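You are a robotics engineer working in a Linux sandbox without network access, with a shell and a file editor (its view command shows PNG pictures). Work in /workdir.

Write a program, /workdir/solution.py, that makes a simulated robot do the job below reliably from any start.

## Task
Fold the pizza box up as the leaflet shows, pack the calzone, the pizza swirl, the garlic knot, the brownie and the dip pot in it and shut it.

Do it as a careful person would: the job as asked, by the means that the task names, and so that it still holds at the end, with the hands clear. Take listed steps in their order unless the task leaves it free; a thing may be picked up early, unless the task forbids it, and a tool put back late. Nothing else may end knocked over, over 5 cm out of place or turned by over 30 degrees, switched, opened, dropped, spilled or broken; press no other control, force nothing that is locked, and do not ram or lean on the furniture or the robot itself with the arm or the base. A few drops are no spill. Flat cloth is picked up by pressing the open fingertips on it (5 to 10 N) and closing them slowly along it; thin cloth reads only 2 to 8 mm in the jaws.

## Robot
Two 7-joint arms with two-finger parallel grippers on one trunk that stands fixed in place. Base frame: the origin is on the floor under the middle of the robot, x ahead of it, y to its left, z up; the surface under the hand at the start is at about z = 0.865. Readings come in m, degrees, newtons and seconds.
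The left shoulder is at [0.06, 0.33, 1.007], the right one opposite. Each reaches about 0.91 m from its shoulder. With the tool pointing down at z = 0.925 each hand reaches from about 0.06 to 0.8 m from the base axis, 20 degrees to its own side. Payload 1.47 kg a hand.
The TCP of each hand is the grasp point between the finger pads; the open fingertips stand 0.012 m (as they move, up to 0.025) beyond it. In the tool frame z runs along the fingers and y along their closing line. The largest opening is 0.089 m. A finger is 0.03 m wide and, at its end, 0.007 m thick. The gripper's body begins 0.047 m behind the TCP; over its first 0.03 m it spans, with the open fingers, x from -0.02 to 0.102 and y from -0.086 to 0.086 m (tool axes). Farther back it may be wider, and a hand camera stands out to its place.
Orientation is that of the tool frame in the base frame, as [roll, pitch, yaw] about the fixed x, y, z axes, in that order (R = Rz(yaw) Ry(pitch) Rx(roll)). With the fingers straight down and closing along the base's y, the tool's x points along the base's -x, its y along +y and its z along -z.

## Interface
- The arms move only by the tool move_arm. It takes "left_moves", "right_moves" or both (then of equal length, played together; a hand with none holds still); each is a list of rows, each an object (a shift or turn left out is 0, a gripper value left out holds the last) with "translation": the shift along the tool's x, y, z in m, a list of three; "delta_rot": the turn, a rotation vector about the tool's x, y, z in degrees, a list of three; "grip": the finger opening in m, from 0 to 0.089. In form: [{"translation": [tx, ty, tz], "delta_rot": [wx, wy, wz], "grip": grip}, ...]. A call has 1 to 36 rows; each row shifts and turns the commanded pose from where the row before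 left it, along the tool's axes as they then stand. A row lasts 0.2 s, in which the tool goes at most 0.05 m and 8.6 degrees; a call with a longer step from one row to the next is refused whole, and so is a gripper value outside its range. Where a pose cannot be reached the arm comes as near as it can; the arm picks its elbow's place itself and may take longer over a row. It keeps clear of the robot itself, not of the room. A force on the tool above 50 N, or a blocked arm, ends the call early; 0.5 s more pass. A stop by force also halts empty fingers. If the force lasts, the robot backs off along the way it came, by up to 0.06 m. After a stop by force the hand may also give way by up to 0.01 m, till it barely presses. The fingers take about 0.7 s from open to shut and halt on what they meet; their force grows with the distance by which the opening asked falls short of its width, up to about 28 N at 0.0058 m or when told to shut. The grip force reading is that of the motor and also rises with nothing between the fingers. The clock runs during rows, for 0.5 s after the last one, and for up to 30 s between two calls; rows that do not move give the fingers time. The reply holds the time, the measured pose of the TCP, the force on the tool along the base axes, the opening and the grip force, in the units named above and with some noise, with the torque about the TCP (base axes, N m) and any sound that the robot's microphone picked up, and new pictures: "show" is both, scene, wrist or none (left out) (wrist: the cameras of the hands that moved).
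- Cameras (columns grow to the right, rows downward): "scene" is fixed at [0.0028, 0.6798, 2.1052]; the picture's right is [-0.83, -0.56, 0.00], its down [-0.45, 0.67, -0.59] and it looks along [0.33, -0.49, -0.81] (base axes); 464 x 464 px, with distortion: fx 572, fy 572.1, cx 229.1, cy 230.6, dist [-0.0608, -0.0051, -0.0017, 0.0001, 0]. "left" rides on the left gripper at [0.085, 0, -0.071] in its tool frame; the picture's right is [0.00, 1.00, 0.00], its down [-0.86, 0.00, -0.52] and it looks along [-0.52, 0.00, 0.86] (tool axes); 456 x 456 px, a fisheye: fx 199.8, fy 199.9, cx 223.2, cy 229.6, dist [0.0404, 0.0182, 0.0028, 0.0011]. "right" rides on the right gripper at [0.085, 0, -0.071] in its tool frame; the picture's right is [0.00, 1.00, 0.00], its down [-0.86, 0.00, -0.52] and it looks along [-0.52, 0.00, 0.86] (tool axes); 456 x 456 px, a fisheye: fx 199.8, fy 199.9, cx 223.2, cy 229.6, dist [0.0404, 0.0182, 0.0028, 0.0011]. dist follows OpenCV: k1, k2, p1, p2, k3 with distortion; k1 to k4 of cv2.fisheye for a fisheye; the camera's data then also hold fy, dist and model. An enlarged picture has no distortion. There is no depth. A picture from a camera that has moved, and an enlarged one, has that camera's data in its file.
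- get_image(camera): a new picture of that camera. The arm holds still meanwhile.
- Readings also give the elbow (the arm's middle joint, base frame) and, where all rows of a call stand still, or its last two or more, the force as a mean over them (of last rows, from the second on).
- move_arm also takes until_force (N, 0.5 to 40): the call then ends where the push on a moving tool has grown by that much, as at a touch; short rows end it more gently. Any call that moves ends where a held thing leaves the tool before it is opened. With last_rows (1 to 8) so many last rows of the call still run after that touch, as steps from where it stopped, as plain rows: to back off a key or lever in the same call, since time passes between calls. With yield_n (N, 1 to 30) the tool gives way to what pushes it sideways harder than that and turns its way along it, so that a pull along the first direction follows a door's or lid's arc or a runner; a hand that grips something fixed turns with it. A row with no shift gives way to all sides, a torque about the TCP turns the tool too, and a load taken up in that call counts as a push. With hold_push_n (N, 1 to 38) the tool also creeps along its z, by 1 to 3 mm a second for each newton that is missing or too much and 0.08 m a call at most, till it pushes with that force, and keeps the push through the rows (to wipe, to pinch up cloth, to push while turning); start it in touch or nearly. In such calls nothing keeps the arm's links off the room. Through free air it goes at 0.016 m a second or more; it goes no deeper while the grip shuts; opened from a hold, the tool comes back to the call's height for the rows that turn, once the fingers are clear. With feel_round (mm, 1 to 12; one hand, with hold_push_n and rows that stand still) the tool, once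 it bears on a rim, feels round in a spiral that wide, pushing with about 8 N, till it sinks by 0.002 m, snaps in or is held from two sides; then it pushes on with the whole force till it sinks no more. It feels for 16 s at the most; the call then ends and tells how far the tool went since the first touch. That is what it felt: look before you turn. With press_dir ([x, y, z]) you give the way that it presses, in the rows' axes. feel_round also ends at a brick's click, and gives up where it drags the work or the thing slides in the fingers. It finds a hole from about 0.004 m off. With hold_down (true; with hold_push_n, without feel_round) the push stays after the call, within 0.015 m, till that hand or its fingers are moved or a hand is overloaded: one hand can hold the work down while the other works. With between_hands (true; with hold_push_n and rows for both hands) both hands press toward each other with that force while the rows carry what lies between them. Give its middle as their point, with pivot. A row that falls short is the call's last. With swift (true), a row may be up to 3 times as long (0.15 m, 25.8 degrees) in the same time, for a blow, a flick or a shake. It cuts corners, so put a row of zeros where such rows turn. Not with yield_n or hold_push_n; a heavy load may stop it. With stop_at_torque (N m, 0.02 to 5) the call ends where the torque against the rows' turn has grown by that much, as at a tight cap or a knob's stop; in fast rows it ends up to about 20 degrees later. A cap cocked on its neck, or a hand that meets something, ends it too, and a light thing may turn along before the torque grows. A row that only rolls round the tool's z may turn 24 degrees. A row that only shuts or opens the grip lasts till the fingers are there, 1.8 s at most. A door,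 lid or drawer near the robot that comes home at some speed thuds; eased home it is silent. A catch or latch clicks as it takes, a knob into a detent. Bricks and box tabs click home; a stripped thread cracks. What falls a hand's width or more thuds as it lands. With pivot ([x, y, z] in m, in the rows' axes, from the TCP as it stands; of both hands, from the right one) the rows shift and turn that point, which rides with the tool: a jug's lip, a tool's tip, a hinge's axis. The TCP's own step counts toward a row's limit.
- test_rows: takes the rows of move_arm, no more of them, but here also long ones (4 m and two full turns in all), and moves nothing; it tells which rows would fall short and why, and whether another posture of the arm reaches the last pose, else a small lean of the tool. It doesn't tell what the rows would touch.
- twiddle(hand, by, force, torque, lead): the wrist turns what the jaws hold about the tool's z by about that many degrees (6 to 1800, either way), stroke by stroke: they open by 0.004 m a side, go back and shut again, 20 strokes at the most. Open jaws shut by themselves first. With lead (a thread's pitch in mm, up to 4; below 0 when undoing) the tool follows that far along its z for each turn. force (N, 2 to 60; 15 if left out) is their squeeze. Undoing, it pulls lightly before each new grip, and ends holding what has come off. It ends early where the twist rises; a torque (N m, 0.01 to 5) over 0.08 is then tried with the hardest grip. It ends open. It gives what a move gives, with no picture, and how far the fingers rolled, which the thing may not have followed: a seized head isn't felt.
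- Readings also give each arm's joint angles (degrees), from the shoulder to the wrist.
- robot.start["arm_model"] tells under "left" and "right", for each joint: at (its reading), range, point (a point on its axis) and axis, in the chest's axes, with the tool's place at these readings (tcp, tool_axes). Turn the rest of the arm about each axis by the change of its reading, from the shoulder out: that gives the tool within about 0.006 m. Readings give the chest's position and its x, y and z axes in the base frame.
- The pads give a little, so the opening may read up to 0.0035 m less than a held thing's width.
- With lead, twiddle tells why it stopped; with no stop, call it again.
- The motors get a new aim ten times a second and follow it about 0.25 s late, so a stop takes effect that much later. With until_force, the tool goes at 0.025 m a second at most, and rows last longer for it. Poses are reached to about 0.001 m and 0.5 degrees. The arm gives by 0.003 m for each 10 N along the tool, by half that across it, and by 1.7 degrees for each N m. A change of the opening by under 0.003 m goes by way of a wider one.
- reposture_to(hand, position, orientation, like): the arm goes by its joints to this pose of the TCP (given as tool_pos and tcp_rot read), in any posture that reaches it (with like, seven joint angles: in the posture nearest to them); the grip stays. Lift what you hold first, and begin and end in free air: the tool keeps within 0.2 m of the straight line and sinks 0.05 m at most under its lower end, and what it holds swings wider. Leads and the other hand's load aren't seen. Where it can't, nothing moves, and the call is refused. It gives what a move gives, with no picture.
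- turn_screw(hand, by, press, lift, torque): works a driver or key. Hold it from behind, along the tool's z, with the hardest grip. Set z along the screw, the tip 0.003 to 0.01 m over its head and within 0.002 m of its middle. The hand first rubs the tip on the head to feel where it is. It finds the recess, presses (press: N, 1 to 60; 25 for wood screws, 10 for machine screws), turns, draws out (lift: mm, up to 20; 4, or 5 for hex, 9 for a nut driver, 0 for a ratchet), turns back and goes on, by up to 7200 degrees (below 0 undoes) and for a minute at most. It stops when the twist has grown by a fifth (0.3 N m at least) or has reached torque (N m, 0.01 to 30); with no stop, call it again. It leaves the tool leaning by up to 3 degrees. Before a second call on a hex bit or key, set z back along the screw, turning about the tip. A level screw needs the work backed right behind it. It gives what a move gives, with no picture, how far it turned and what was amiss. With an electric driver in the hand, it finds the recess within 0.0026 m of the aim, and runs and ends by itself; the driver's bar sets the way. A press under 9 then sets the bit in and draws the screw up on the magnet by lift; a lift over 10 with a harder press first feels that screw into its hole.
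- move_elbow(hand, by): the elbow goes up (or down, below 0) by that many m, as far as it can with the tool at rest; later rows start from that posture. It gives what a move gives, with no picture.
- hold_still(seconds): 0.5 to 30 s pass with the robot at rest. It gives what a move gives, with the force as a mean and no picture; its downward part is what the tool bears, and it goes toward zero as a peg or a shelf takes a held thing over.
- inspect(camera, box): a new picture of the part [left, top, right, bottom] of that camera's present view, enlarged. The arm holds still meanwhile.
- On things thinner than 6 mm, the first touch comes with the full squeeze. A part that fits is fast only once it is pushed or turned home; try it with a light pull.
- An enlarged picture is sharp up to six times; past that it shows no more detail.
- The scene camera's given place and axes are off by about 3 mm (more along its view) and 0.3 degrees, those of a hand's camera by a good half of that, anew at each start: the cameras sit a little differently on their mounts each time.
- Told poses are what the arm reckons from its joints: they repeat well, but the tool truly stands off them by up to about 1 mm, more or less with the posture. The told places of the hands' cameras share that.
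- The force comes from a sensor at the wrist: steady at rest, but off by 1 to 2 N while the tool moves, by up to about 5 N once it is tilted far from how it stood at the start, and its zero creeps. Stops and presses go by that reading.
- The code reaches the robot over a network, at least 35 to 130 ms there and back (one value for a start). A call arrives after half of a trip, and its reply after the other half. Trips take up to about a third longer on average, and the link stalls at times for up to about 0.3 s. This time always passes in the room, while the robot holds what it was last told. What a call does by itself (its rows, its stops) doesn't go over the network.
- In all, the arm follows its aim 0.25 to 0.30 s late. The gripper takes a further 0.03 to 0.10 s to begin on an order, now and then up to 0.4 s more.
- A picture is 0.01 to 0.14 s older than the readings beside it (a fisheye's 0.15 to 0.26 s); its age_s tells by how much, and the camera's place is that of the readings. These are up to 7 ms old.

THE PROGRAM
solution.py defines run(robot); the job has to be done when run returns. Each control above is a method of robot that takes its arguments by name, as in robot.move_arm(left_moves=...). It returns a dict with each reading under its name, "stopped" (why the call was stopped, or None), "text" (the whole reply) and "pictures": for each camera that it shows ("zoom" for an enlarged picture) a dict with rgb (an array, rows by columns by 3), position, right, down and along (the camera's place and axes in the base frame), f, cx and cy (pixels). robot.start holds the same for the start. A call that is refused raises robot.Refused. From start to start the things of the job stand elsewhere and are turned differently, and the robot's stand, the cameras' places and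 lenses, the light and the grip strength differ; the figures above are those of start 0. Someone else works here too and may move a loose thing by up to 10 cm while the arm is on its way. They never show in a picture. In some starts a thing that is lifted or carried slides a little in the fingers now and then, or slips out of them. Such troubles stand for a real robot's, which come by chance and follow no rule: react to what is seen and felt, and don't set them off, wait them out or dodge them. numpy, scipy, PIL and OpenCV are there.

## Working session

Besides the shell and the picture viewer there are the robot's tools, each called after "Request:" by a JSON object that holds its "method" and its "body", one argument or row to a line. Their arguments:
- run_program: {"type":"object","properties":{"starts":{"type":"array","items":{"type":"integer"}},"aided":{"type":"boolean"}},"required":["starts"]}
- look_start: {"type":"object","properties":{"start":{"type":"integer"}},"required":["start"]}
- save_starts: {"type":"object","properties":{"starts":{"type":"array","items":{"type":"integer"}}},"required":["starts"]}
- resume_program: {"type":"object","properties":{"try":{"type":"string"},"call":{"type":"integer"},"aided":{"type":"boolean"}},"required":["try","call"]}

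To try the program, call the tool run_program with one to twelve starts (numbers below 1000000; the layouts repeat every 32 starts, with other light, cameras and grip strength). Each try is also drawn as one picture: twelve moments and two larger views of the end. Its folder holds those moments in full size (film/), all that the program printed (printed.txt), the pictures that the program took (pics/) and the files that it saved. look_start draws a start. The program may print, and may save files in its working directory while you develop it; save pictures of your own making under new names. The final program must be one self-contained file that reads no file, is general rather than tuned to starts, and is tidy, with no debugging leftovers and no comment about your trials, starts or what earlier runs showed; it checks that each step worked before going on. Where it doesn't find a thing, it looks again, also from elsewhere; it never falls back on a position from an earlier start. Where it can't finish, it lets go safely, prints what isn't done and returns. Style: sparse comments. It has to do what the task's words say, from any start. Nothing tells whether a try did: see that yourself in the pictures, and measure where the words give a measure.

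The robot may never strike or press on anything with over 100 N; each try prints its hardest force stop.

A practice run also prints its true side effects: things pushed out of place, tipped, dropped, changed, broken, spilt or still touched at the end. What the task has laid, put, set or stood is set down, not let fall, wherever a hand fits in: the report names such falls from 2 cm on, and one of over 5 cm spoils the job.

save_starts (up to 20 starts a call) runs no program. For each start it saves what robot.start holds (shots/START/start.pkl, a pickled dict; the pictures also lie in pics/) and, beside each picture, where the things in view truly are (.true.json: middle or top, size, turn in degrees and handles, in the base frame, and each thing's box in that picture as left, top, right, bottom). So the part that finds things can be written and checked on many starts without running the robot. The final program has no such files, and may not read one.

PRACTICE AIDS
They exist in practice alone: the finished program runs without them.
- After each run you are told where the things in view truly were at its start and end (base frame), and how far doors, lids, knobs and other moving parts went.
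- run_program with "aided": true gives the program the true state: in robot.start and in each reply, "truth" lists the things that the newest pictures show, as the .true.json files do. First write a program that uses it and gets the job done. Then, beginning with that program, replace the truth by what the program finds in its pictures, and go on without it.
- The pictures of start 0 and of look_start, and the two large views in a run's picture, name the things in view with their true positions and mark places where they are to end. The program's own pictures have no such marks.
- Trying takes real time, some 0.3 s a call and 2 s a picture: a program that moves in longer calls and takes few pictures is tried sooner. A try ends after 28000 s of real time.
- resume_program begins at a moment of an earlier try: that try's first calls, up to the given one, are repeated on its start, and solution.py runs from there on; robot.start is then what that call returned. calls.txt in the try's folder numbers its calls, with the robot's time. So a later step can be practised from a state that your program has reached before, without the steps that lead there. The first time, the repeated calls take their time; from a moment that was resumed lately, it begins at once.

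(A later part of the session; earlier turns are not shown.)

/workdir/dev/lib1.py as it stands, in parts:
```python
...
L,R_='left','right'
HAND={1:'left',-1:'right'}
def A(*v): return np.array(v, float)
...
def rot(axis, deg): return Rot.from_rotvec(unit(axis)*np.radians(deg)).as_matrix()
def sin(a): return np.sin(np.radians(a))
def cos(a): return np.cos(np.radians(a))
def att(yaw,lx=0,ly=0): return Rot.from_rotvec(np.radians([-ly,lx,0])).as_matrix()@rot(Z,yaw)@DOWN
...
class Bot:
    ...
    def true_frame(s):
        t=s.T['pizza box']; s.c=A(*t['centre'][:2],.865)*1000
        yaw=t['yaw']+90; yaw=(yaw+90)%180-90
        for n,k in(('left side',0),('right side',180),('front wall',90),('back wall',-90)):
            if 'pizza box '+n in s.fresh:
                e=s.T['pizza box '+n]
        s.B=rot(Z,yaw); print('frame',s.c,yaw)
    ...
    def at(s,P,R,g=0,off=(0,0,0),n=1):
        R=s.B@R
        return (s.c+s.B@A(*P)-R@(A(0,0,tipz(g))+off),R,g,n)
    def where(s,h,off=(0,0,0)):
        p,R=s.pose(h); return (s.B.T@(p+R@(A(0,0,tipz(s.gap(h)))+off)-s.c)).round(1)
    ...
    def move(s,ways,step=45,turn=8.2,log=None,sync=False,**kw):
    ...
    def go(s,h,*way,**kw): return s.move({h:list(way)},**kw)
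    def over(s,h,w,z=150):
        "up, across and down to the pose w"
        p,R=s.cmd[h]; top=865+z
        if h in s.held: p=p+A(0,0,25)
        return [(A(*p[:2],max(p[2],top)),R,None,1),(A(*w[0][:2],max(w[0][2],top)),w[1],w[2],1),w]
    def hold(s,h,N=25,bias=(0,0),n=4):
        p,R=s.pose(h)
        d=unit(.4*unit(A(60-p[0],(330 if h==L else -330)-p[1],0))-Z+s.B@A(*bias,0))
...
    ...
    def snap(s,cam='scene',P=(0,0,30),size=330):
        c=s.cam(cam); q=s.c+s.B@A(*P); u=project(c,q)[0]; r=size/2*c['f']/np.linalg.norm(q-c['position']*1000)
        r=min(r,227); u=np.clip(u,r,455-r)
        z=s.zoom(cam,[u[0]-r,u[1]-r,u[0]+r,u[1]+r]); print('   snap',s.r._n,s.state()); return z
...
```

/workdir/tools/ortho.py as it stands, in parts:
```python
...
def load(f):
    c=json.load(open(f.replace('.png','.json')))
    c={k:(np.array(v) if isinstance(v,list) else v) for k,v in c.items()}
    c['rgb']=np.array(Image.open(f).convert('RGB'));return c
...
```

```bash
cd /workdir; cat dev/lib1.py; echo ------; cat dev/steps.py; echo ------; cat dev/e2.py; echo -----; cat dev/e3.py; cat mk last
```

```text
import numpy as np, cv2, pickle, time
from scipy.spatial.transform import Rotation as Rot
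np.set_printoptions(precision=3, suppress=True, linewidth=200)
X,Y,Z=np.eye(3)
DOWN=np.diag([-1.,1,-1])
L,R_='left','right'
HAND={1:'left',-1:'right'}
def A(*v): return np.array(v, float)
def unit(v): v=np.asarray(v,float); return v/np.linalg.norm(v)
def rot(axis, deg): return Rot.from_rotvec(unit(axis)*np.radians(deg)).as_matrix()
def sin(a): return np.sin(np.radians(a))
def cos(a): return np.cos(np.radians(a))
def att(yaw,lx=0,ly=0): return Rot.from_rotvec(np.radians([-ly,lx,0])).as_matrix()@rot(Z,yaw)@DOWN
def unatt(R,h):
    up=-R[:,2]; s=np.hypot(*up[:2]); l=up[:2]/(s+1e-12)*np.degrees(np.arctan2(s,up[2]))
    M=(att(0,*l)@DOWN).T@R@DOWN; yaw=np.degrees(np.arctan2(M[1,0],M[0,0]))
    return A((yaw+35)%360-35 if h==L else (yaw-25)%360-335,*l)
def tipz(g): return 12+np.sqrt(55**2-(g/2-9)**2)-42.04
class Bot:
    "mm throughout"
    def __init__(s, robot, frame=None):
        s.r=robot; s.last=robot.start; s.cmd={}; s.T={}; s.held=set()
        for h in(L,R_): s.sync(h)
        s.note()
        s.c,s.B=frame or (None,None)
        if not frame: s.true_frame()
    def note(s):
        s.T.update({t['name']:t for t in s.last.get('truth') or []}); s.fresh={t['name'] for t in s.last.get('truth') or []}
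    def true_frame(s):
        t=s.T['pizza box']; s.c=A(*t['centre'][:2],.865)*1000
        yaw=t['yaw']+90; yaw=(yaw+90)%180-90
        for n,k in(('left side',0),('right side',180),('front wall',90),('back wall',-90)):
            if 'pizza box '+n in s.fresh:
                e=s.T['pizza box '+n]
        s.B=rot(Z,yaw); print('frame',s.c,yaw)
    def pose(s,h):
        return np.array(s.last[h+'_tool_pos'])*1000, Rot.from_euler('xyz',s.last[h+'_tcp_rot'],degrees=True).as_matrix()
    def sync(s,h): s.cmd[h]=s.pose(h)
    def gap(s,h): return s.last[h+'_finger_gap']*1000
    def force(s,h): return s.B.T@np.array(s.last[h+'_force'])
    def at(s,P,R,g=0,off=(0,0,0),n=1):
        R=s.B@R
        return (s.c+s.B@A(*P)-R@(A(0,0,tipz(g))+off),R,g,n)
    def where(s,h,off=(0,0,0)):
        p,R=s.pose(h); return (s.B.T@(p+R@(A(0,0,tipz(s.gap(h)))+off)-s.c)).round(1)
    def rows(s,h,way,step,turn):
        p,R=s.cmd[h]; out=[]
        for q,Q,g,least in way:
            a,b=unatt(R,h),unatt(Q,h); p0=p
            n=max(least,int(np.ceil(np.linalg.norm(q-p)/step-1e-6)),int(np.ceil(np.linalg.norm(b-a)/turn-1e-6)))
            for i in range(1,n+1):
                p1=p0+(q-p0)*i/n; R1=att(*(a+(b-a)*i/n))
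                row={'translation':(R.T@(p1-p)/1000).tolist(),'delta_rot':np.degrees(Rot.from_matrix(R.T@R1).as_rotvec()).tolist()}
                if g is not None: row['grip']=min(float(g)/1000,.089)
                p,R=p1,R1; out.append((row,p,R))
        return out
    def move(s,ways,step=45,turn=8.2,log=None,sync=False,**kw):
        for h in ways:
            if h in s.held:
                s.held.discard(h); p,R=s.pose(h); s.sync(h); s.move({h:[(p+A(0,0,25),R,None,2)]}); s.sync(h)
            if sync or (np.linalg.norm(s.force(h))<1.5 and np.linalg.norm(s.pose(h)[0]-s.cmd[h][0])>2): s.sync(h)
        P={h:s.rows(h,w,step,turn) for h,w in ways.items()}
        n=max(len(v) for v in P.values())
        for h,v in P.items(): v+=[({},v[-1][1],v[-1][2])]*(n-len(v))
        for i in range(0,n,36):
            s.last=s.r.move_arm(**{h+'_moves':[e[0] for e in v[i:i+36]] for h,v in P.items()},**kw); s.note()
            for h,v in P.items(): s.cmd[h]=v[i:i+36][-1][1:]
            odd=extra(s.last)
            if odd and 'until_force' not in kw: print('   !!',s.r._n,odd[:400])
            if s.last['stopped'] or 'short' in odd:
                for h in P: s.sync(h)
                break
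        if log is not None:
            for h in P:
                p,R=s.pose(h)
                print(f"#{s.r._n} t{s.last['time_s']:.0f} {log} {h[0]} at{s.where(h)} err{(s.B.T@(p-s.cmd[h][0])).round(1)} F{s.force(h).round(1)} g{s.gap(h):.1f} gf{s.last[h+'_finger_force']}",'' if len(P)>1 else f"oF{s.force(L if h==R_ else R_).round(0)}",s.state())
        return s.last
    def go(s,h,*way,**kw): return s.move({h:list(way)},**kw)
    def over(s,h,w,z=150):
        "up, across and down to the pose w"
        p,R=s.cmd[h]; top=865+z
        if h in s.held: p=p+A(0,0,25)
        return [(A(*p[:2],max(p[2],top)),R,None,1),(A(*w[0][:2],max(w[0][2],top)),w[1],w[2],1),w]
    def hold(s,h,N=25,bias=(0,0),n=4):
        p,R=s.pose(h)
        d=unit(.4*unit(A(60-p[0],(330 if h==L else -330)-p[1],0))-Z+s.B@A(*bias,0))
        s.last=s.r.move_arm(**{h+'_moves':[{}]*n},hold_push_n=N,hold_down=True,press_dir=(R.T@d).tolist()); s.note(); s.sync(h); s.held.add(h)
        print('hold',h,s.where(h),s.force(h).round(1),'elbow',s.last[h+'_elbow'],extra(s.last))
    def pic(s,cam):
        r=s.r.get_image(camera=cam); s.last={**s.last,'truth':r.get('truth')}; s.note(); return r['pictures'][cam]
    def zoom(s,cam,box):
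        r=s.r.inspect(camera=cam,box=[int(v) for v in box]); s.last={**s.last,'truth':r.get('truth')}; s.note(); return r['pictures']['zoom']
    def snap(s,cam='scene',P=(0,0,30),size=330):
        c=s.cam(cam); q=s.c+s.B@A(*P); u=project(c,q)[0]; r=size/2*c['f']/np.linalg.norm(q-c['position']*1000)
        r=min(r,227); u=np.clip(u,r,455-r)
        z=s.zoom(cam,[u[0]-r,u[1]-r,u[0]+r,u[1]+r]); print('   snap',s.r._n,s.state()); return z
    def cam(s,name):
        if name=='scene':
            if not hasattr(s,'_scene'): s._scene=s.r.start.get('pictures',{}).get('scene') or s.pic('scene')
            return s._scene
        p,R=s.pose(name)
        return dict(position=(p+R@A(85,0,-71))/1000,right=R@Y,down=R@A(-.857,0,-.515),along=R@A(-.515,0,.857),f=200,cx=226,cy=228,model='fisheye',dist=[.04,.018,.003,.001])
    def state(s):
        short={'left side':'Ls','right side':'Rs','left front ear':'LF','right front ear':'RF','left back ear':'LB','right back ear':'RB','front wall':'fw','wall top':'wt','inner wall':'iw','back wall':'bw','lid':'lid','left lid wing':'Lw','right lid wing':'Rw','lid flap':'fl'}
        o=[f"{v}{s.T['pizza box '+k]['now']:.0f}" for k,v in short.items() if 'pizza box '+k in s.fresh and abs(s.T['pizza box '+k].get('now',0))>.9]
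        if 'pizza box' in s.fresh:
            t=s.T['pizza box']; d=s.B.T@(A(*t['centre'])*1000-s.c); o.append(f"box{d[0]:.0f},{d[1]:.0f},{d[2]-1:.0f} y{t['yaw']+90:.0f} t{t['tilt']}")
        return ' '.join(o)
def extra(r):
    return ' | '.join(l for l in r['text'].split('\n') if l and not l.startswith(('left_','right_','chest','time_s','left joints allow','right joints allow','hardest press','stops so far')))
def project(c,P):
    P=np.atleast_2d(P)-np.array(c['position'])*1000
    x,y,z=P@c['right'],P@c['down'],P@c['along']
    if c.get('model')=='fisheye':
        r=np.hypot(x,y)+1e-12; t=np.arctan2(r,z); k=c['dist']
        s=t*(1+k[0]*t**2+k[1]*t**4+k[2]*t**6+k[3]*t**8)/r; u,v=x*s,y*s
    else:
        u,v=x/z,y/z
        if 'dist' in c:
            k1,k2,p1,p2,k3=c['dist']; q=u*u+v*v; s=1+k1*q+k2*q*q+k3*q**3
            u,v=u*s+2*p1*u*v+p2*(q+2*u*u), v*s+p1*(q+2*v*v)+2*p2*u*v
    return np.column_stack([c['f']*u+c['cx'],c.get('fy',c['f'])*v+c['cy']])
------
def holder(b,s,x,z=13,n=1): return b.at((x,28*s,z),att(235,-15,22) if s>0 else att(-270,0,-18),0,n=n)
def hold_at(b,s,x,N=28,bias=(0,0)):
    h=HAND[s]; b.go(h,*b.over(h,holder(b,s,x,24),70),holder(b,s,x,13,3)); b.hold(h,N,bias)
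def fold_side(b,s,x,top=168):
    h=HAND[s]; off=(-15.2,0,0); lx=-10*(s>0); R=att(270*s,lx,0)
    P=lambda y,z,n=1,R=R: b.at((x,s*y,z),R,0,off,n)
    b.go(h,*b.over(h,P(141,20),100),P(141,6,3))
    b.go(h,P(141,-10),until_force=3,step=2); z=b.where(h,off)[2]; print('table',z)
    b.go(h,P(125,z,8),log='push')
    b.go(h,*[P(86.5+38.5*cos(a),z+38.5*sin(a),2) for a in range(6,61,6)],log='lift')
    arc=lambda a,r:(86.5+r*cos(a)+1.5*sin(a),1.5+r*sin(a)-1.5*cos(a))
    R2=att(270*s,lx,12*s)
    b.go(h,P(100,31,2),P(92,31,2),P(*arc(100,33),2),*[P(*arc(a,35),2,R2) for a in list(range(110,top,10))+[top]],log='over')
    b.go(h,*[P(*arc(a,38),1,R2) for a in range(top,80,-15)],P(100,38,2),P(100,70),log='back')
def fold_ear(b,s,e):
    "e: -1 front, +1 back"
    h=HAND[s]; lx=-10*(s>0); R=att(270*s,lx,20*s); R2=att(270*s,lx,5*s)
    P=lambda u,v,R=R,z=15,n=2: b.at((e*(88.2+u),s*(86.5-v),z),R,0,n=n)
    b.go(h,*b.over(h,P(51,-52),70))
    b.go(h,P(51,-20),P(51,0),P(45,16),P(34,27),log='ear')
    b.go(h,P(18,35),P(0,42,R2),P(-18,44,R2,11),P(-27,31,R2,11,3),log='ear')
    b.go(h,P(-20,45,R2),P(25,45,R2,n=3),P(25,45,R2,70),log='ear back')
def roll_front(b):
    h=L; g=50; R=att(270,-10,22)
    back=lambda x,z,n=1,R=R,s=20: b.at((x,5,z),R,g,(0,g/2+13.3,-s),n)
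    b.go(h,*b.over(h,back(-205,30),130),back(-200,1.5,3),log='front')
    b.go(h,back(-187,1.5,6),log='push')
    for aa in ((4,8,12,16),(22,28,34,40,46),(54,62,70)):
        b.go(h,*[back(-91.6-95.5*cos(a),1.5+95.5*sin(a),2) for a in aa],log=aa[-1])
    R=att(270,0,22)
    b.go(h,back(-110,97,2),back(-95,98,3,R),log='90'); b.snap(P=(-80,0,40),size=260)
    for x,z,g in((-92,84,50),(-80,82,50),(-68,74,50),(-60,63,46),(-56,52,42),(-56,42,38),(-59,33,35),(-65,26,29),(-73,22,21),(-82,22,11),(-88,22,0)):
        b.go(h,b.at((x,12,z),R,g,(15.2,g/2,0),4),log=(x,z,g))
    b.snap(P=(-80,0,40),size=260)
------
def run(robot):
    b=Bot(robot)
    b.move({L:b.over(L,b.at((0,170,120),att(270),0),200),R_:b.over(R_,holder(b,-1,0,120),200)})
    hold_at(b,-1,0,28,(0,.15)); fold_side(b,1,0)
    b.move({L:b.over(L,holder(b,1,0,100),100),R_:b.over(R_,b.at((0,-160,100),att(-270),0),100)})
    b.true_frame()
    hold_at(b,1,0,28,(0,-.15)); fold_side(b,-1,0)
    b.true_frame()
    fold_ear(b,-1,1); fold_ear(b,-1,-1); b.snap()
    b.move({L:b.over(L,b.at((120,140,100),att(270),0),100),R_:b.over(R_,holder(b,-1,20,100),100)})
    b.true_frame()
    hold_at(b,-1,20,15); fold_ear(b,1,1); fold_ear(b,1,-1)
    hold_at(b,-1,50,20);  b.snap(R_)
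    b.true_frame()
    roll_front(b)
    b.go(L,b.at((-88,12,22),att(270,0,22),40,(15.2,0,0),5),b.at((-88,60,120),att(270,0,22),40,(15.2,0,0),5),log='open'); b.snap(R_,P=(-80,0,40),size=260)
-----
def run(robot):
    b=Bot(robot); s=-1;x=0
    b.move({L:b.over(L,holder(b,1,0,100),200),R_:b.over(R_,b.at((0,-160,100),att(-270),0),200)})
    hold_at(b,1,0,28,(0,-.15))
    h=HAND[s]; off=(-15.2,0,0); lx=-10*(s>0); R=att(270*s,lx,0)
    P=lambda y,z,n=1,R=R: b.at((x,s*y,z),R,0,off,n)
    b.go(h,*b.over(h,P(141,20),100),P(141,6,3))
    b.go(h,P(141,-10),until_force=3,step=2); z=b.where(h,off)[2]; print('table',z)
    b.go(h,P(125,z,8),*[P(86.5+38.5*cos(a),z+38.5*sin(a),2) for a in range(6,61,6)],log='lift')
    arc=lambda a,r:(86.5+r*cos(a)+1.5*sin(a),1.5+r*sin(a)-1.5*cos(a))
    b.go(h,P(102,38,2),P(92,39,2))
    def back(): b.go(h,*[P(*arc(a,41),2) for a in range(150,60,-10)],log='   rest')
    def fore(d):
        y,z=arc(150,41)
        b.go(h,*[P(*arc(a,41),1) for a in range(100,151,10)],P(y+d*.2,z-d,4),log=f'over{d}')
    fore(5); back()
    fore(5); back()
    fore(5); robot.hold_still(seconds=10); back()
    fore(12); back()
    fore(19); back()
    fore(19); robot.hold_still(seconds=10);back()
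    b.go(h,P(*arc(70,41)),P(120,70)); b.snap()
    fold_ear(b,-1,-1);fold_ear(b,-1,1)
    b.go(h,*b.over(h,P(110,35),70),P(88,35,4),log='nudge');b.go(h,P(110,35,8),log='rest')
#!/bin/bash
cd /workdir; cat "$@" > solution.py; python3 -m py_compile solution.py
#!/bin/bash
d=$(ls -d runs/* | tail -1); echo $d; cut -c1-${2:-220} $d/printed.txt | head -n ${1:-200}
ls $d/pics/*zoom.png >/dev/null 2>&1 && python3 tools/mont.py view/a.png ${3:-3} ${4:-440} $(ls $d/pics/*zoom.png | tail -${5:-6})
```

View /workdir/start0/pics/000_scene.png

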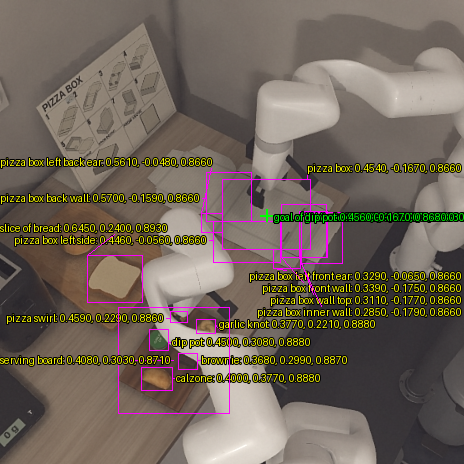

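```bash
cd /workdir; ls view pics shots/0 shots/0/pics; cat runs/024_start0/printed.txt | cut -c1-200 | tail -30; python3 -c "
import json;d=json.load(open('shots/0/pics/000_scene.true.json'))
for t in (d if isinstance(d,list) else d.get('things',d)): print(t)"
```

```text
pics:

shots/0:
pics
start.pkl

shots/0/pics:
000_left.json
000_left.png
000_left.true.json
000_right.json
000_right.png
000_right.true.json
000_scene.json
000_scene.png
000_scene.true.json

view:
a.png
b.png
blank.png
frame [ 454. -167.  865.] 4.0
hold left [-0.8 29.2  5.4] [-0.   2.6 17.1] elbow [0.146, 0.2352, 1.275] 
table -0.4
#7 t21 lift r at[  -0.1 -129.1   38.7] err[-0.1 -8.   5.7] F[ -7.3 -14.9  11.6] g0.0 gf22.2 oF[-0.  5. 28.] Rs54 box0,1,0 y4 t0
#9 t25 over5 r at[  3.1 -67.6  26.6] err[2.9 0.2 8.3] F[-1.3 -1.8 12.6] g0.0 gf22.0 oF[-1.  6. 30.] Rs143 RF-19 RB-19 box1,1,0 y4 t0
#10 t29    rest r at[   0.3 -116.9   39.5] err[ 0.3  0.2 -0. ] F[ 0.   0.2 -0.2] g0.0 gf22.5 oF[-1.  6. 30.] Rs76 RF-6 RB-6 box1,1,0 y4 t0
#11 t32 over5 r at[  0.5 -67.6  25. ] err[0.5 0.2 6.7] F[-4.6 -3.  13. ] g0.0 gf21.8 oF[-1.  6. 30.] Rs145 RF-24 RB-24 box1,1,0 y4 t0
#12 t36    rest r at[   0.5 -117.5   39.9] err[ 0.5 -0.4  0.4] F[ 0.2  0.1 -0.1] g0.0 gf22.5 oF[-1.  6. 30.] Rs81 RF-9 RB-9 box1,1,0 y4 t0
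#13 t39 over5 r at[  0.8 -67.2  25. ] err[0.8 0.6 6.7] F[-4.1 -2.6 12.3] g0.0 gf22.1 oF[-1.  6. 30.] Rs146 RF-26 RB-26 box1,1,0 y4 t0
#15 t54    rest r at[   0.2 -117.3   39.5] err[ 0.2 -0.2 -0. ] F[-0.1  0.2  0. ] g0.0 gf22.4 oF[-1.  6. 30.] Rs88 RF-14 RB-14 box1,1,0 y4 t0
#16 t56 over12 r at[  2.7 -67.9  21.4] err[ 2.6  1.3 10.1] F[-5.3 -1.3 18.4] g0.0 gf22.1 oF[-0.  5. 30.] Rs150 RF-37 RB-37 box1,1,0 y4 t0
#17 t61    rest r at[   0.4 -117.3   40. ] err[ 0.4 -0.2  0.5] F[-0.1  0.3 -0.2] g0.0 gf23.2 oF[-1.  6. 30.] Rs88 RF-19 RB-19 box1,1,0 y4 t0
#18 t63 over19 r at[  4.  -67.8  16.5] err[ 3.7  2.6 12.2] F[-2.9  1.8 20.4] g0.0 gf21.9 oF[-0.  5. 30.] Rs156 RF-59 RB-59 box1,1,0 y4 t0
#19 t68    rest r at[   0.4 -117.4   38.7] err[ 0.4 -0.3 -0.8] F[0.1 0.1 0.2] g0.0 gf23.0 oF[-1.  5. 30.] Rs90 RF-33 RB-33 box1,1,0 y4 t0
#20 t70 over19 r at[  3.4 -67.4  14.5] err[ 3.1  3.1 10.2] F[-2.8  2.7 17.6] g0.0 gf21.9 oF[ 0.  5. 29.] Rs160 RF-74 RB-74 box1,1,0 y4 t0
#22 t85    rest r at[   0.3 -117.5   38.7] err[ 0.3 -0.4 -0.8] F[ 0.2  0.5 -0.3] g0.0 gf22.7 oF[-0.  5. 29.] Rs96 RF-43 RB-44 box1,-0,0 y4 t0
   snap 24 Rs96 RF-43 RB-44 box1,-0,0 y4 t0
#26 t90 ear r at[-122.3  -59.    13.9] err[-0.1  0.5 -1.1] F[-1.7  0.4 -0.1] g0.0 gf22.7 oF[ 6.  2. 27.] Rs88 RF52 box8,0,0 y8 t0
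#27 t93 ear r at[-61.  -55.9  10. ] err[ 0.2 -0.4 -1. ] F[-0.5  0.8 -0.2] g0.0 gf22.5 oF[ 5.  2. 27.] Rs85 RF141 box8,0,0 y8 t0
#28 t95 ear back r at[-113.6  -41.9   69. ] err[-0.4 -0.4 -1. ] F[ 0.2  0.1 -0.2] g0.0 gf22.6 oF[ 6.  1. 27.] Rs85 RF71 box8,0,0 y8 t0
#30 t100 ear r at[122.9 -59.6  15.2] err[ 0.7 -0.2  0.1] F[ 0.9 -0.5  0. ] g0.0 gf22.5 oF[ 5.  2. 28.] Rs92 RF71 RB68 box7,1,0 y8 t0
#31 t102 ear r at[ 61.9 -56.   10.9] err[ 0.7 -0.4 -0.1] F[ 0.3  0.5 -0.1] g0.0 gf22.4 oF[ 2.  3. 29.] Rs85 RF71 RB163 box4,1,0 y7 t0
#32 t104 ear back r at[114.  -42.   69.6] err[ 0.8 -0.4 -0.4] F[ 0.2 -0.   0.2] g0.0 gf22.8 oF[ 2.  3. 28.] Rs85 RF71 RB83 box4,1,0 y7 t0
#33 t107 nudge r at[   0.9 -103.5   34.6] err[ 1.  -0.2 -0.4] F[-0.2 -0.4 -0.1] g0.0 gf22.2 oF[ 2.  3. 29.] Rs90 RF71 RB83 box4,1,0 y7 t0
#34 t109 rest r at[   1.2 -125.5   34.8] err[ 1.2 -0.3 -0.2] F[ 0.2  0.3 -0.3] g0.0 gf22.7 oF[ 2.  3. 29.] Rs90 RF71 RB83 box4,-0,0 y7 t0
{'name': 'pizza box', 'centre': [0.454, -0.167, 0.866], 'size': [0.173, 0.183, 0.003], 'yaw': -86.0, 'tilt': 0, 'foot_top_z': [0.865, 0.868], 'box': [222, 179, 310, 249]}
{'name': 'calzone', 'centre': [0.4, 0.377, 0.888], 'size': [0.07, 0.041, 0.022], 'yaw': 11.0, 'tilt': 0, 'foot_top_z': [0.877, 0.899], 'box': [141, 367, 172, 390]}
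{'name': 'pizza box inside', 'top': [0.456, -0.167, 0.868], 'size': [0.146, 0.146], 'yaw': -86.0}
{'name': 'pizza swirl', 'centre': [0.459, 0.229, 0.886], 'size': [0.048, 0.048, 0.019], 'yaw': -79.0, 'tilt': 0, 'foot_top_z': [0.877, 0.896], 'box': [170, 311, 187, 322]}
{'name': 'garlic knot', 'centre': [0.377, 0.221, 0.888], 'size': [0.043, 0.043, 0.022], 'yaw': -79.0, 'tilt': 0, 'foot_top_z': [0.877, 0.898], 'box': [196, 319, 215, 333]}
{'name': 'brownie', 'centre': [0.368, 0.299, 0.887], 'size': [0.042, 0.042, 0.02], 'yaw': -79.0, 'tilt': 0, 'foot_top_z': [0.877, 0.897], 'box': [178, 353, 197, 369]}
{'name': 'dip pot', 'centre': [0.45, 0.308, 0.888], 'size': [0.047, 0.047, 0.022], 'yaw': -79.0, 'tilt': 0, 'foot_top_z': [0.877, 0.899], 'box': [149, 329, 168, 350]}
{'name': 'serving board', 'centre': [0.408, 0.303, 0.871], 'size': [0.24, 0.16, 0.012], 'yaw': -83.0, 'tilt': 0, 'foot_top_z': [0.865, 0.877], 'box': [118, 307, 229, 413]}
{'name': 'pizza box left side', 'centre': [0.446, -0.056, 0.866], 'moves': 'turns', 'axis': [1.0, 0.07, 0.0], 'pivot': [0.448, -0.08, 0.866], 'now': 0.0, 'shut_open': [90.0, 0.0], 'box': [213, 221, 280, 262]}
{'name': 'pizza box left front ear', 'centre': [0.329, -0.065, 0.866], 'handles': [[0.307, -0.076, 0.866]], 'moves': 'turns', 'axis': [-0.07, 1.0, 0.0], 'pivot': [0.358, -0.062, 0.866], 'now': -0.0, 'shut_open': [90.0, 0.0], 'box': [273, 249, 300, 268]}
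{'name': 'pizza box front wall', 'centre': [0.339, -0.175, 0.866], 'moves': 'turns', 'axis': [-0.07, 1.0, 0.0], 'pivot': [0.363, -0.173, 0.866], 'now': -0.0, 'shut_open': [90.0, 0.0], 'box': [281, 204, 326, 257]}
{'name': 'pizza box wall top', 'centre': [0.311, -0.177, 0.866], 'moves': 'turns', 'axis': [-0.07, 1.0, 0.0], 'pivot': [0.315, -0.177, 0.866], 'now': -0.0, 'shut_open': [90.0, 0.0], 'box': [299, 211, 327, 257]}
{'name': 'pizza box inner wall', 'centre': [0.285, -0.179, 0.866], 'handles': [[0.269, -0.18, 0.866]], 'moves': 'turns', 'axis': [-0.07, 1.0, 0.0], 'pivot': [0.308, -0.177, 0.866], 'now': -0.0, 'shut_open': [90.0, 0.0], 'box': [301, 212, 342, 263]}
{'name': 'pizza box left back ear', 'centre': [0.561, -0.048, 0.866], 'handles': [[0.583, -0.057, 0.866]], 'moves': 'turns', 'axis': [0.07, -1.0, 0.0], 'pivot': [0.534, -0.05, 0.866], 'now': 0.0, 'shut_open': [90.0, 0.0], 'box': [201, 213, 222, 232]}
{'name': 'pizza box back wall', 'centre': [0.57, -0.159, 0.866], 'moves': 'turns', 'axis': [0.07, -1.0, 0.0], 'pivot': [0.546, -0.16, 0.866], 'now': -0.0, 'shut_open': [90.0, 0.0], 'box': [206, 172, 251, 221]}
{'name': 'slice of bread', 'centre': [0.645, 0.24, 0.893], 'size': [0.111, 0.115, 0.013], 'yaw': -80.0, 'tilt': 0, 'foot_top_z': [0.887, 0.9], 'box': [87, 255, 142, 302]}
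```

```bash
cd /workdir; cat > dev/steps.py <<'EOF'
def holder(b,s,x,z=13,n=1): return b.at((x,28*s,z),att(235,-15,22) if s>0 else att(-270,0,-18),0,n=n)
def hold_at(b,s,x,N=28,bias=(0,0)):
    h=HAND[s]; b.go(h,*b.over(h,holder(b,s,x,24),70),holder(b,s,x,13,3)); b.hold(h,N,bias)
def fold_side(b,s,x,d=7,dwell=12):
    h=HAND[s]; off=(-15.2,0,0); lx=-10*(s>0); R=att(270*s,lx,0)
    P=lambda y,z,n=1,R=R: b.at((x,s*y,z),R,0,off,n)
    b.go(h,*b.over(h,P(141,20),100),P(141,6,3))
    b.go(h,P(141,-10),until_force=3,step=2); z=b.where(h,off)[2]; print('table',z)
    b.go(h,P(125,z,8),*[P(86.5+38.5*cos(a),z+38.5*sin(a),2) for a in range(6,61,6)],log='lift')
    arc=lambda a,r:(86.5+r*cos(a)+1.5*sin(a),1.5+r*sin(a)-1.5*cos(a))
    y,z=arc(150,41)
    b.go(h,P(102,38,2),P(92,39,2),*[P(*arc(a,41),2) for a in range(100,151,10)],P(y+d*.2,z-d,4),log='over')
    b.r.hold_still(seconds=dwell)
    b.go(h,*[P(*arc(a,41),2) for a in range(150,60,-10)],P(110,70),log='rest')
def fold_ear(b,s,e):
    "e: -1 front, +1 back"
    h=HAND[s]; lx=-10*(s>0); R=att(270*s,lx,20*s); R2=att(270*s,lx,5*s)
    P=lambda u,v,R=R,z=15,n=2: b.at((e*(88.2+u),s*(86.5-v),z),R,0,n=n)
    b.go(h,*b.over(h,P(51,-52),70))
    b.go(h,P(51,-20),P(51,0),P(45,16),P(34,27),log='ear')
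    b.go(h,P(18,35),P(0,42,R2),P(-18,44,R2,11),P(-27,31,R2,11,3),log='ear')
    b.go(h,P(-20,45,R2),P(25,45,R2,n=3),P(25,45,R2,70),log='ear back')
EOF
cat > dev/e2.py <<'EOF'
def run(robot):
    b=Bot(robot)
    b.move({L:b.over(L,b.at((0,170,120),att(270),0),200),R_:b.over(R_,holder(b,-1,0,120),200)})
    hold_at(b,-1,0,28,(0,.15)); fold_side(b,1,0)
    b.move({L:b.over(L,holder(b,1,0,100),100),R_:b.over(R_,b.at((0,-160,100),att(-270),0),100)})
    b.true_frame()
    hold_at(b,1,0,28,(0,-.15)); fold_side(b,-1,0)
    b.true_frame()
    fold_ear(b,-1,1); fold_ear(b,-1,-1); b.snap()
    b.move({L:b.over(L,b.at((120,140,100),att(270),0),100),R_:b.over(R_,holder(b,-1,20,100),100)})
    b.true_frame()
    hold_at(b,-1,20,15); fold_ear(b,1,1); fold_ear(b,1,-1)
    hold_at(b,-1,60,20);  b.snap()
    b.true_frame()
EOF
./mk dev/lib1.py dev/steps.py dev/e2.py
```

```text
(no output)
```

Request:
{"method": "run_program", "body": {
  "starts": [0],
  "aided": true
}}

```text
start 0: the program ran to its end; ended at 131 s after 45 calls; force stops 0; side effects: pizza is still touched; picture: runs/025_start0/film.png
truly, at the start (base frame, m): pizza box middle [0.454, -0.167, 0.866], turned -86.0 degrees; calzone middle [0.4, 0.377, 0.888], turned 11.0 degrees; pizza box inside top [0.456, -0.167, 0.868], turned -86.0 degrees; pizza swirl middle [0.459, 0.229, 0.886], turned -79.0 degrees; garlic knot middle [0.377, 0.221, 0.888], turned -79.0 degrees; brownie middle [0.368, 0.299, 0.887], turned -79.0 degrees; dip pot middle [0.45, 0.308, 0.888], turned -79.0 degrees; serving board middle [0.408, 0.303, 0.871], turned -83.0 degrees; pizza box left side middle [0.446, -0.056, 0.866], turned to 0.0 degrees (shut 90.0, open 0.0); pizza box left front ear middle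 [0.329, -0.065, 0.866], turned to -0.0 degrees (shut 90.0, open 0.0); pizza box front wall middle [0.339, -0.175, 0.866], turned to -0.0 degrees (shut 90.0, open 0.0); pizza box wall top middle [0.311, -0.177, 0.866], turned to -0.0 degrees (shut 90.0, open 0.0); pizza box inner wall middle [0.285, -0.179, 0.866], turned to -0.0 degrees (shut 90.0, open 0.0); pizza box left back ear middle [0.561, -0.048, 0.866], turned to 0.0 degrees (shut 90.0, open 0.0); pizza box back wall middle [0.57, -0.159, 0.866], turned to -0.0 degrees (shut 90.0, open 0.0); slice of bread middle [0.645, 0.24, 0.893], turned -80.0 degrees
truly, at the end (base frame, m): pizza box middle [0.449, -0.165, 0.866], turned -86.0 degrees; calzone middle [0.4, 0.377, 0.888], turned 11.0 degrees; pizza box inside top [0.45, -0.165, 0.868], turned -86.0 degrees; pizza swirl middle [0.459, 0.229, 0.886], turned -79.0 degrees; garlic knot middle [0.377, 0.221, 0.888], turned -79.0 degrees; brownie middle [0.368, 0.299, 0.887], turned -79.0 degrees; dip pot middle [0.45, 0.308, 0.888], turned -79.0 degrees; pizza box right back ear middle [0.546, -0.221, 0.893], turned to 78.4 degrees (shut 90.0, open 0.0); pizza box left front ear middle [0.351, -0.111, 0.894], turned to 79.5 degrees (shut 90.0, open 0.0); pizza box back wall middle [0.564, -0.157, 0.866], turned to 0.1 degrees (shut 90.0, open 0.0); pizza box right side middle [0.455, -0.254, 0.89], turned to 83.0 degrees (shut 90.0, open 0.0); pizza box front wall middle [0.333, -0.173, 0.867], turned to 0.0 degrees (shut 90.0, open 0.0); pizza box left back ear middle [0.537, -0.095, 0.893], turned to 78.7 degrees (shut 90.0, open 0.0); pizza box wall top middle [0.306, -0.175, 0.867], turned to -0.0 degrees (shut 90.0, open 0.0); pizza box inner wall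 middle [0.279, -0.177, 0.867], turned to -0.0 degrees (shut 90.0, open 0.0); pizza box right front ear middle [0.359, -0.232, 0.894], turned to 78.5 degrees (shut 90.0, open 0.0)
truly, parts that move: pizza box left side turns from 90 (shut) to 0 (open) degrees: 0 at the start, 0 to 147.3 on the way, 83.4 at the end; pizza box left front ear turns from 90 (shut) to 0 (open) degrees: -0 at the start, -30.5 to 156.6 on the way, 79.5 at the end; pizza box front wall turns from 90 (shut) to 0 (open) degrees: -0 at the start, -0 to -0 on the way, 0 at the end; pizza box wall top turns from 90 (shut) to 0 (open) degrees: -0 at the start, -0 to -0 on the way, -0 at the end; pizza box inner wall turns from 90 (shut) to 0 (open) degrees: -0 at the start, -0 to -0 on the way, -0 at the end; pizza box left back ear turns from 90 (shut) to 0 (open) degrees: 0 at the start, -30.5 to 155.4 on the way, 78.7 at the end; pizza box back wall turns from 90 (shut) to 0 (open) degrees: -0 at the start, -0 to 0.1 on the way, 0.1 at the end; pizza box right side turns from 90 (shut) to 0 (open) degrees: 0 at the start, 0 to 146.7 on the way, 83 at the end
22.6 oF[-1.  5. 29.] Ls88 Rs59 LF-15 LB-15 box0,2,-0 y3 t0
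#19 t65 over r at[  2.3 -68.2  24.4] err[2.1 0.1 8.1] F[-4.6 -3.1 13.9] g0.0 gf22.4 oF[-0.  4. 28.] Ls88 Rs144 LF-15 RF-21 LB-15 RB-21 box0,2,-0 y3 t0
#21 t83 rest r at[   1.  -124.2   68.9] err[ 1.   1.1 -1.1] F[ 0.4  0.2 -0.2] g0.0 gf22.6 oF[-0.  4. 29.] Ls88 Rs87 LF-15 RF-13 LB-15 RB-13 box0,2,-0 y3 t0
frame [ 452. -165.  865.] 3.0
#23 t88 ear r at[123.1 -59.4  14. ] err[ 0.9  0.2 -1. ] F[ 0.6 -0.5 -0.6] g0.0 gf22.7 oF[-0.  3. 28.] Ls88 Rs88 LF-15 LB-15 RB58 box0,0,-0 y3 t0
#24 t91 ear r at[ 61.8 -55.2  11.1] err[0.6 0.3 0.1] F[0.3 0.5 0. ] g0.0 gf22.7 oF[-0.  4. 29.] Ls88 Rs82 LF-15 LB-15 RB155 box0,0,-0 y3 t0
#25 t93 ear back r at[114.1 -41.3  69.6] err[ 0.9  0.3 -0.4] F[-0.2  0.1 -0.3] g0.0 gf23.3 oF[ 0.  3. 28.] Ls88 Rs82 LF-15 LB-15 RB78 box0,0,-0 y3 t0
#27 t98 ear r at[-121.5  -58.9   14.8] err[ 0.7  0.7 -0.2] F[-0.7 -0.9 -0.6] g0.0 gf22.8 oF[-1.  4. 29.] Ls89 Rs86 LF-15 RF60 LB-14 box0,0,-0 y3 t0
#28 t100 ear r at[-60.5 -55.5  10.6] err[ 0.6 -0.1 -0.4] F[-0.3  1.   0.2] g0.0 gf22.7 oF[-0.  3. 29.] Ls89 Rs83 LF-15 RF154 LB-14 box0,0,-0 y4 t0
#29 t102 ear back r at[-112.6  -40.9   69.8] err[ 0.6  0.6 -0.2] F[-0.2 -0.1  0.1] g0.0 gf22.5 oF[ 0.  3. 29.] Ls89 Rs83 LF-15 RF79 LB-14 box0,0,-0 y4 t0
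   snap 30 Ls89 Rs83 LF-15 RF79 LB-14 box0,0,-0 y4 t0
frame [ 449. -164.  865.] 4.0
hold right [ 18.4 -28.6   6.8] [-0.4  2.4 15.9] elbow [0.093, -0.3211, 1.303] 
#36 t113 ear l at[121.9  59.4  14.1] err[-0.1 -0.2 -0.8] F[ 0.9  0.6 -0.4] g0.0 gf19.6 oF[-1.  2. 16.] Ls88 Rs83 RF79 LB62 RB78 box0,0,0 y4 t0
#37 t116 ear l at[60.9 55.  10.1] err[-0.3 -0.5 -0.9] F[ 0.  -0.8  0. ] g0.0 gf19.2 oF[-2.  1. 17.] Ls80 Rs83 LF-14 RF78 LB155 RB78 box-1,-1,0 y4 t0
#38 t118 ear back l at[113.   41.6  68.7] err[-0.2  0.1 -1.3] F[-0.3  0.1 -0.2] g0.0 gf19.6 oF[-1.  1. 16.] Ls79 Rs83 RF78 LB79 RB78 box-1,-1,0 y4 t0
#40 t122 ear l at[-122.3   59.4   15.4] err[ 0.  -0.2  0.4] F[-0.9  0.4  0.3] g0.0 gf19.5 oF[-2.  1. 17.] Rs83 LF58 RF78 LB79 RB78 box-0,-1,0 y4 t0
#41 t125 ear l at[-61.   55.1  11.7] err[ 0.3 -0.4  0.7] F[-0.2 -0.9  0.1] g0.0 gf19.4 oF[-2.  1. 16.] Ls83 Rs83 LF157 RF78 LB79 RB78 box-0,-1,0 y4 t0
#42 t127 ear back l at[-113.7   41.1   70.7] err[-0.4 -0.4  0.7] F[-0.1 -0.1  0. ] g0.0 gf19.7 oF[-2.  1. 17.] Rs83 LF80 RF78 LB79 RB78 box-0,-1,0 y4 t0
hold right [ 58.2 -28.7   6.6] [ 0.8  1.7 17.4] elbow [0.1288, -0.3201, 1.296] 
   snap 46 Rs83 LF80 RF78 LB79 RB78 box-0,-1,0 y4 t0
frame [ 449. -165.  865.] 4.0
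```

```bash
cd /workdir; tail -3 runs/025_start0/calls.txt | cut -c1-150; cat >> dev/steps.py <<'EOF'
def roll_front(b):
    h=L; R=att(270,-5,0); off=(0,6.5,0)
    P=lambda x,z,n=1,R=R: b.at((x,0,z),R,0,off,n)
    b.go(h,*b.over(h,P(-202,20),130),P(-202,.5,3),log='front')
    b.go(h,P(-187,.5,6),log='push')
    for aa in ((4,8,12,16),(22,28,34,40,46),(54,62,70)):
        b.go(h,*[P(-91.6-95*cos(a),.5+95*sin(a),2) for a in aa],log=aa[-1])
    R=att(270,0,8)
    b.go(h,P(-110,88,2),P(-94,86,3,R),log='90'); b.snap(P=(-80,0,40),size=260)
    for aa in ((15,30),(45,60),(75,90)):
        b.go(h,*[P(-88+37*sin(a)-3*cos(a),51+36*cos(a),2,R) for a in aa],log=aa[-1])
    R=att(270,8,8)
    Q=lambda x,z,g,n=3: b.at((x,0,z),R,g,(0,g/2,0),n)
    b.go(h,Q(-54,51,0),Q(-54,51,20),Q(-54,51,44),log='open'); b.snap(L,P=(-80,0,40),size=160)
    for x,z,g in((-54,43,44),(-56,35,41),(-61,27,35),(-69,21,27),(-78,18,18),(-86,18,5)):
        b.go(h,Q(x,z,g,4),log=(x,z,g))
    b.snap(L,P=(-80,0,40),size=160)
    b.go(h,b.at((-88,0,18),att(270,0,8),0,n=4),log='pinch')
    b.go(h,b.at((-88,0,18),att(270,0,8),40,n=4),b.at((-88,0,90),att(270,0,8),40,n=4),log='open');b.snap(L,P=(-80,0,40),size=260); b.snap(P=(-80,0,40),size=260)
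EOF
cat > dev/e3.py <<'EOF'
def run(robot):
    b=Bot(robot,(A(449,-165,865),rot(Z,4))); b.held.add(R_)
    roll_front(b)
EOF
./mk dev/lib1.py dev/steps.py dev/e3.py
```

```text
43 129.8 s move_arm
44 131.3 s move_arm
45 131.3 s inspect
```

Request:
{"method": "resume_program", "body": {
  "try": "025_start0",
  "call": 44,
  "aided": true
}}

```text
start 0: the program ran to its end; ended at 164 s after 24 calls; force stops 0; side effects: pizza is still touched; picture: runs/026_start0/film.png
truly, at the start (base frame, m): pizza box middle [0.454, -0.167, 0.866], turned -86.0 degrees; calzone middle [0.4, 0.377, 0.888], turned 11.0 degrees; pizza box inside top [0.456, -0.167, 0.868], turned -86.0 degrees; pizza swirl middle [0.459, 0.229, 0.886], turned -79.0 degrees; garlic knot middle [0.377, 0.221, 0.888], turned -79.0 degrees; brownie middle [0.368, 0.299, 0.887], turned -79.0 degrees; dip pot middle [0.45, 0.308, 0.888], turned -79.0 degrees; serving board middle [0.408, 0.303, 0.871], turned -83.0 degrees; pizza box left side middle [0.446, -0.056, 0.866], turned to 0.0 degrees (shut 90.0, open 0.0); pizza box left front ear middle [0.329, -0.065, 0.866], turned to -0.0 degrees (shut 90.0, open 0.0); pizza box front wall middle [0.339, -0.175, 0.866], turned to -0.0 degrees (shut 90.0, open 0.0); pizza box wall top middle [0.311, -0.177, 0.866], turned to -0.0 degrees (shut 90.0, open 0.0); pizza box inner wall middle [0.285, -0.179, 0.866], turned to -0.0 degrees (shut 90.0, open 0.0); pizza box left back ear middle [0.561, -0.048, 0.866], turned to 0.0 degrees (shut 90.0, open 0.0); pizza box back wall middle [0.57, -0.159, 0.866], turned to -0.0 degrees (shut 90.0, open 0.0); slice of bread middle [0.645, 0.24, 0.893], turned -80.0 degrees
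truly, at the end (base frame, m): pizza box middle [0.449, -0.165, 0.866], turned -86.0 degrees; calzone middle [0.4, 0.377, 0.888], turned 11.0 degrees; pizza box inside top [0.451, -0.165, 0.868], turned -86.0 degrees; pizza swirl middle [0.459, 0.229, 0.886], turned -79.0 degrees; garlic knot middle [0.377, 0.221, 0.888], turned -79.0 degrees; brownie middle [0.368, 0.299, 0.887], turned -79.0 degrees; dip pot middle [0.45, 0.308, 0.888], turned -79.0 degrees; pizza box right back ear middle [0.547, -0.222, 0.893], turned to 78.4 degrees (shut 90.0, open 0.0); pizza box back wall middle [0.565, -0.157, 0.866], turned to 0.2 degrees (shut 90.0, open 0.0); pizza box right side middle [0.455, -0.254, 0.89], turned to 83.0 degrees (shut 90.0, open 0.0); pizza box left front ear middle [0.351, -0.111, 0.894], turned to 79.5 degrees (shut 90.0, open 0.0); pizza box left back ear middle [0.538, -0.096, 0.893], turned to 78.7 degrees (shut 90.0, open 0.0); pizza box right front ear middle [0.359, -0.232, 0.894], turned to 78.5 degrees (shut 90.0, open 0.0); pizza box front wall middle [0.334, -0.173, 0.867], turned to 0.6 degrees (shut 90.0, open 0.0); pizza box wall top middle [0.306, -0.175, 0.867], turned to -0.6 degrees (shut 90.0, open 0.0); pizza box left side middle [0.443, -0.076, 0.89], turned to 83.1 degrees (shut 90.0, open 0.0)
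truly, parts that move: pizza box left side turns from 90 (shut) to 0 (open) degrees: 0 at the start, 0 to 147.3 on the way, 83.1 at the end; pizza box left front ear turns from 90 (shut) to 0 (open) degrees: -0 at the start, -30.5 to 156.6 on the way, 79.5 at the end; pizza box front wall turns from 90 (shut) to 0 (open) degrees: -0 at the start, -0 to 8.5 on the way, 0.6 at the end; pizza box wall top turns from 90 (shut) to 0 (open) degrees: -0 at the start, -0.6 to 7.1 on the way, -0.6 at the end; pizza box inner wall turns from 90 (shut) to 0 (open) degrees: -0 at the start, -0.6 to 6.4 on the way, -0.6 at the end; pizza box left back ear turns from 90 (shut) to 0 (open) degrees: 0 at the start, -30.5 to 155.4 on the way, 78.7 at the end; pizza box back wall turns from 90 (shut) to 0 (open) degrees: -0 at the start, -0 to 0.2 on the way, 0.2 at the end; pizza box right side turns from 90 (shut) to 0 (open) degrees: 0 at the start, 0 to 146.7 on the way, 83 at the end
8 wt7 iw6 box0,0,0 y4 t0
#5 t140 46 l at[-164.     0.2   68. ] err[-0.   0.2 -0.3] F[ 0.1 -0.3  0.3] g0.0 gf19.2 oF[ 0.  1. 21.] Rs83 LF80 RF78 LB79 RB78 box0,0,0 y4 t0
#6 t142 70 l at[-130.3    0.5   89.3] err[0.2 0.4 0.1] F[-0.1 -0.2  0.1] g0.0 gf19.4 oF[ 0.  1. 22.] Rs83 LF80 RF78 LB79 RB78 box0,0,0 y4 t0
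#7 t144 90 l at[-100.9    0.1   86.4] err[-0.4  0.1  0.4] F[0.3 0.1 0.2] g0.0 gf19.7 oF[-0.  1. 21.] Rs83 LF80 RF78 LB79 RB78 box0,0,0 y4 t0
   snap 9 Rs83 LF80 RF78 LB79 RB78 box0,0,0 y4 t0
#10 t145 30 l at[-78.8   0.6  81.8] err[-0.2  0.6 -0.4] F[ 0.1 -0.   0.2] g0.0 gf20.1 oF[ 0.  1. 21.] Ls83 Rs83 LF80 RF78 LB79 RB78 box0,0,0 y4 t0
#11 t147 60 l at[-64.1   0.9  68.8] err[-0.2  0.9 -0.2] F[-0.  -0.2  0.3] g0.0 gf19.4 oF[ 1.  1. 21.] Ls83 Rs83 LF80 RF78 LB79 RB78 box0,0,0 y4 t0
#12 t148 90 l at[-57.8   0.9  50.8] err[-0.3  0.9 -0.2] F[0.  0.  0.1] g0.0 gf20.0 oF[ 0.  1. 21.] Ls83 Rs83 LF80 RF78 LB79 RB78 box0,0,0 y4 t0
#13 t151 open l at[-76.3   0.6  53.7] err[-0.6  0.3 -0.4] F[0.2 0.1 0.4] g44.1 gf0.2 oF[ 0.  1. 21.] Rs83 LF80 RF78 LB79 RB78 box0,0,0 y4 t0
   snap 14 Ls83 Rs83 LF80 RF78 LB79 RB78 box0,0,0 y4 t0
#15 t152 (-54, 43, 44) l at[-76.3   0.9  45.7] err[-0.6  0.6 -0.4] F[-0.1 -0.1  0.3] g44.1 gf0.0 oF[-0.  1. 21.] Rs83 LF80 RF78 LB79 RB78 box0,0,0 y4 t0
#16 t154 (-56, 35, 41) l at[-76.1   1.1  37.4] err[ 0.1  0.9 -0.4] F[0.  0.1 0.3] g40.9 gf0.0 oF[ 0.  1. 21.] Rs83 LF80 RF78 LB79 RB78 box0,0,0 y4 t0
#17 t155 (-61, 27, 35) l at[-78.3   1.3  28.6] err[ 0.   1.1 -0.8] F[ 0.1 -0.1  0.2] g34.8 gf0.1 oF[ 0.  1. 21.] Rs83 LF80 RF78 LB79 RB78 box0,0,0 y4 t0
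#18 t156 (-69, 21, 27) l at[-82.5   0.9  22.5] err[-0.2  0.8 -0.4] F[-0.  -0.4  0.2] g26.8 gf0.0 oF[ 0.  1. 21.] Rs83 LF80 RF78 LB79 RB78 box0,0,0 y4 t0
#19 t158 (-78, 18, 18) l at[-86.6   0.8  18.8] err[ 0.2  0.7 -0.4] F[ 0.1 -0.2  0.2] g18.1 gf0.0 oF[ 0.  1. 21.] Rs83 LF80 RF78 LB79 RB78 box0,0,0 y4 t0
#20 t160 (-86, 18, 5) l at[-89.3   0.3  17.7] err[-0.9  0.3 -0.5] F[-0.  -0.3  0.1] g6.1 gf0.1 oF[ 0.  1. 21.] Rs83 LF80 RF78 LB79 RB78 box0,0,0 y4 t0
   snap 21 Rs83 LF80 RF78 LB79 RB78 box0,0,0 y4 t0
#22 t161 pinch l at[-88.    0.7  17.3] err[-0.   0.7 -0.7] F[0. 0. 0.] g0.0 gf22.8 oF[ 0.  1. 20.] Rs83 LF80 RF78 LB79 RB78 box0,0,0 y4 t0
#23 t164 open l at[-88.3   0.7  89.2] err[-0.3  0.7 -0.8] F[-0.  -0.2  0. ] g40.1 gf0.1 oF[ 1.  1. 20.] Ls83 Rs83 LF80 RF78 LB79 RB78 box0,0,0 y4 t0
   snap 24 Ls83 Rs83 LF80 RF78 LB79 RB78 box0,0,0 y4 t0
   snap 25 Ls83 Rs83 LF80 RF78 LB79 RB78 box0,0,0 y4 t0
```

```bash
cd /workdir; head -6 runs/026_start0/printed.txt | cut -c1-200
```

```text
#2 t134 front l at[-209.2    0.5    0.2] err[-0.8  0.4  0.2] F[-0.  -0.1  0.4] g0.0 gf19.4 oF[-1.  2. 22.] Rs83 LF80 RF78 LB79 RB78 box0,0,0 y4 t0
#3 t136 push l at[-198.7    0.8   -0.8] err[-5.2  0.7 -0.8] F[-6.6  1.3  0.9] g0.0 gf18.8 oF[-0.  2. 21.] Rs83 LF80 RF78 LB79 RB78 box0,0,0 y4 t0
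#4 t138 16 l at[-194.1    0.5   25.2] err[-4.6  0.4 -0.9] F[-5.9  0.9  0.5] g0.0 gf19.6 oF[ 0.  1. 21.] Rs83 LF80 RF78 LB79 RB78 fw8 wt7 iw6 box0,0,0 y4 t0
#5 t140 46 l at[-164.     0.2   68. ] err[-0.   0.2 -0.3] F[ 0.1 -0.3  0.3] g0.0 gf19.2 oF[ 0.  1. 21.] Rs83 LF80 RF78 LB79 RB78 box0,0,0 y4 t0
#6 t142 70 l at[-130.3    0.5   89.3] err[0.2 0.4 0.1] F[-0.1 -0.2  0.1] g0.0 gf19.4 oF[ 0.  1. 22.] Rs83 LF80 RF78 LB79 RB78 box0,0,0 y4 t0
#7 t144 90 l at[-100.9    0.1   86.4] err[-0.4  0.1  0.4] F[0.3 0.1 0.2] g0.0 gf19.7 oF[-0.  1. 21.] Rs83 LF80 RF78 LB79 RB78 box0,0,0 y4 t0
```

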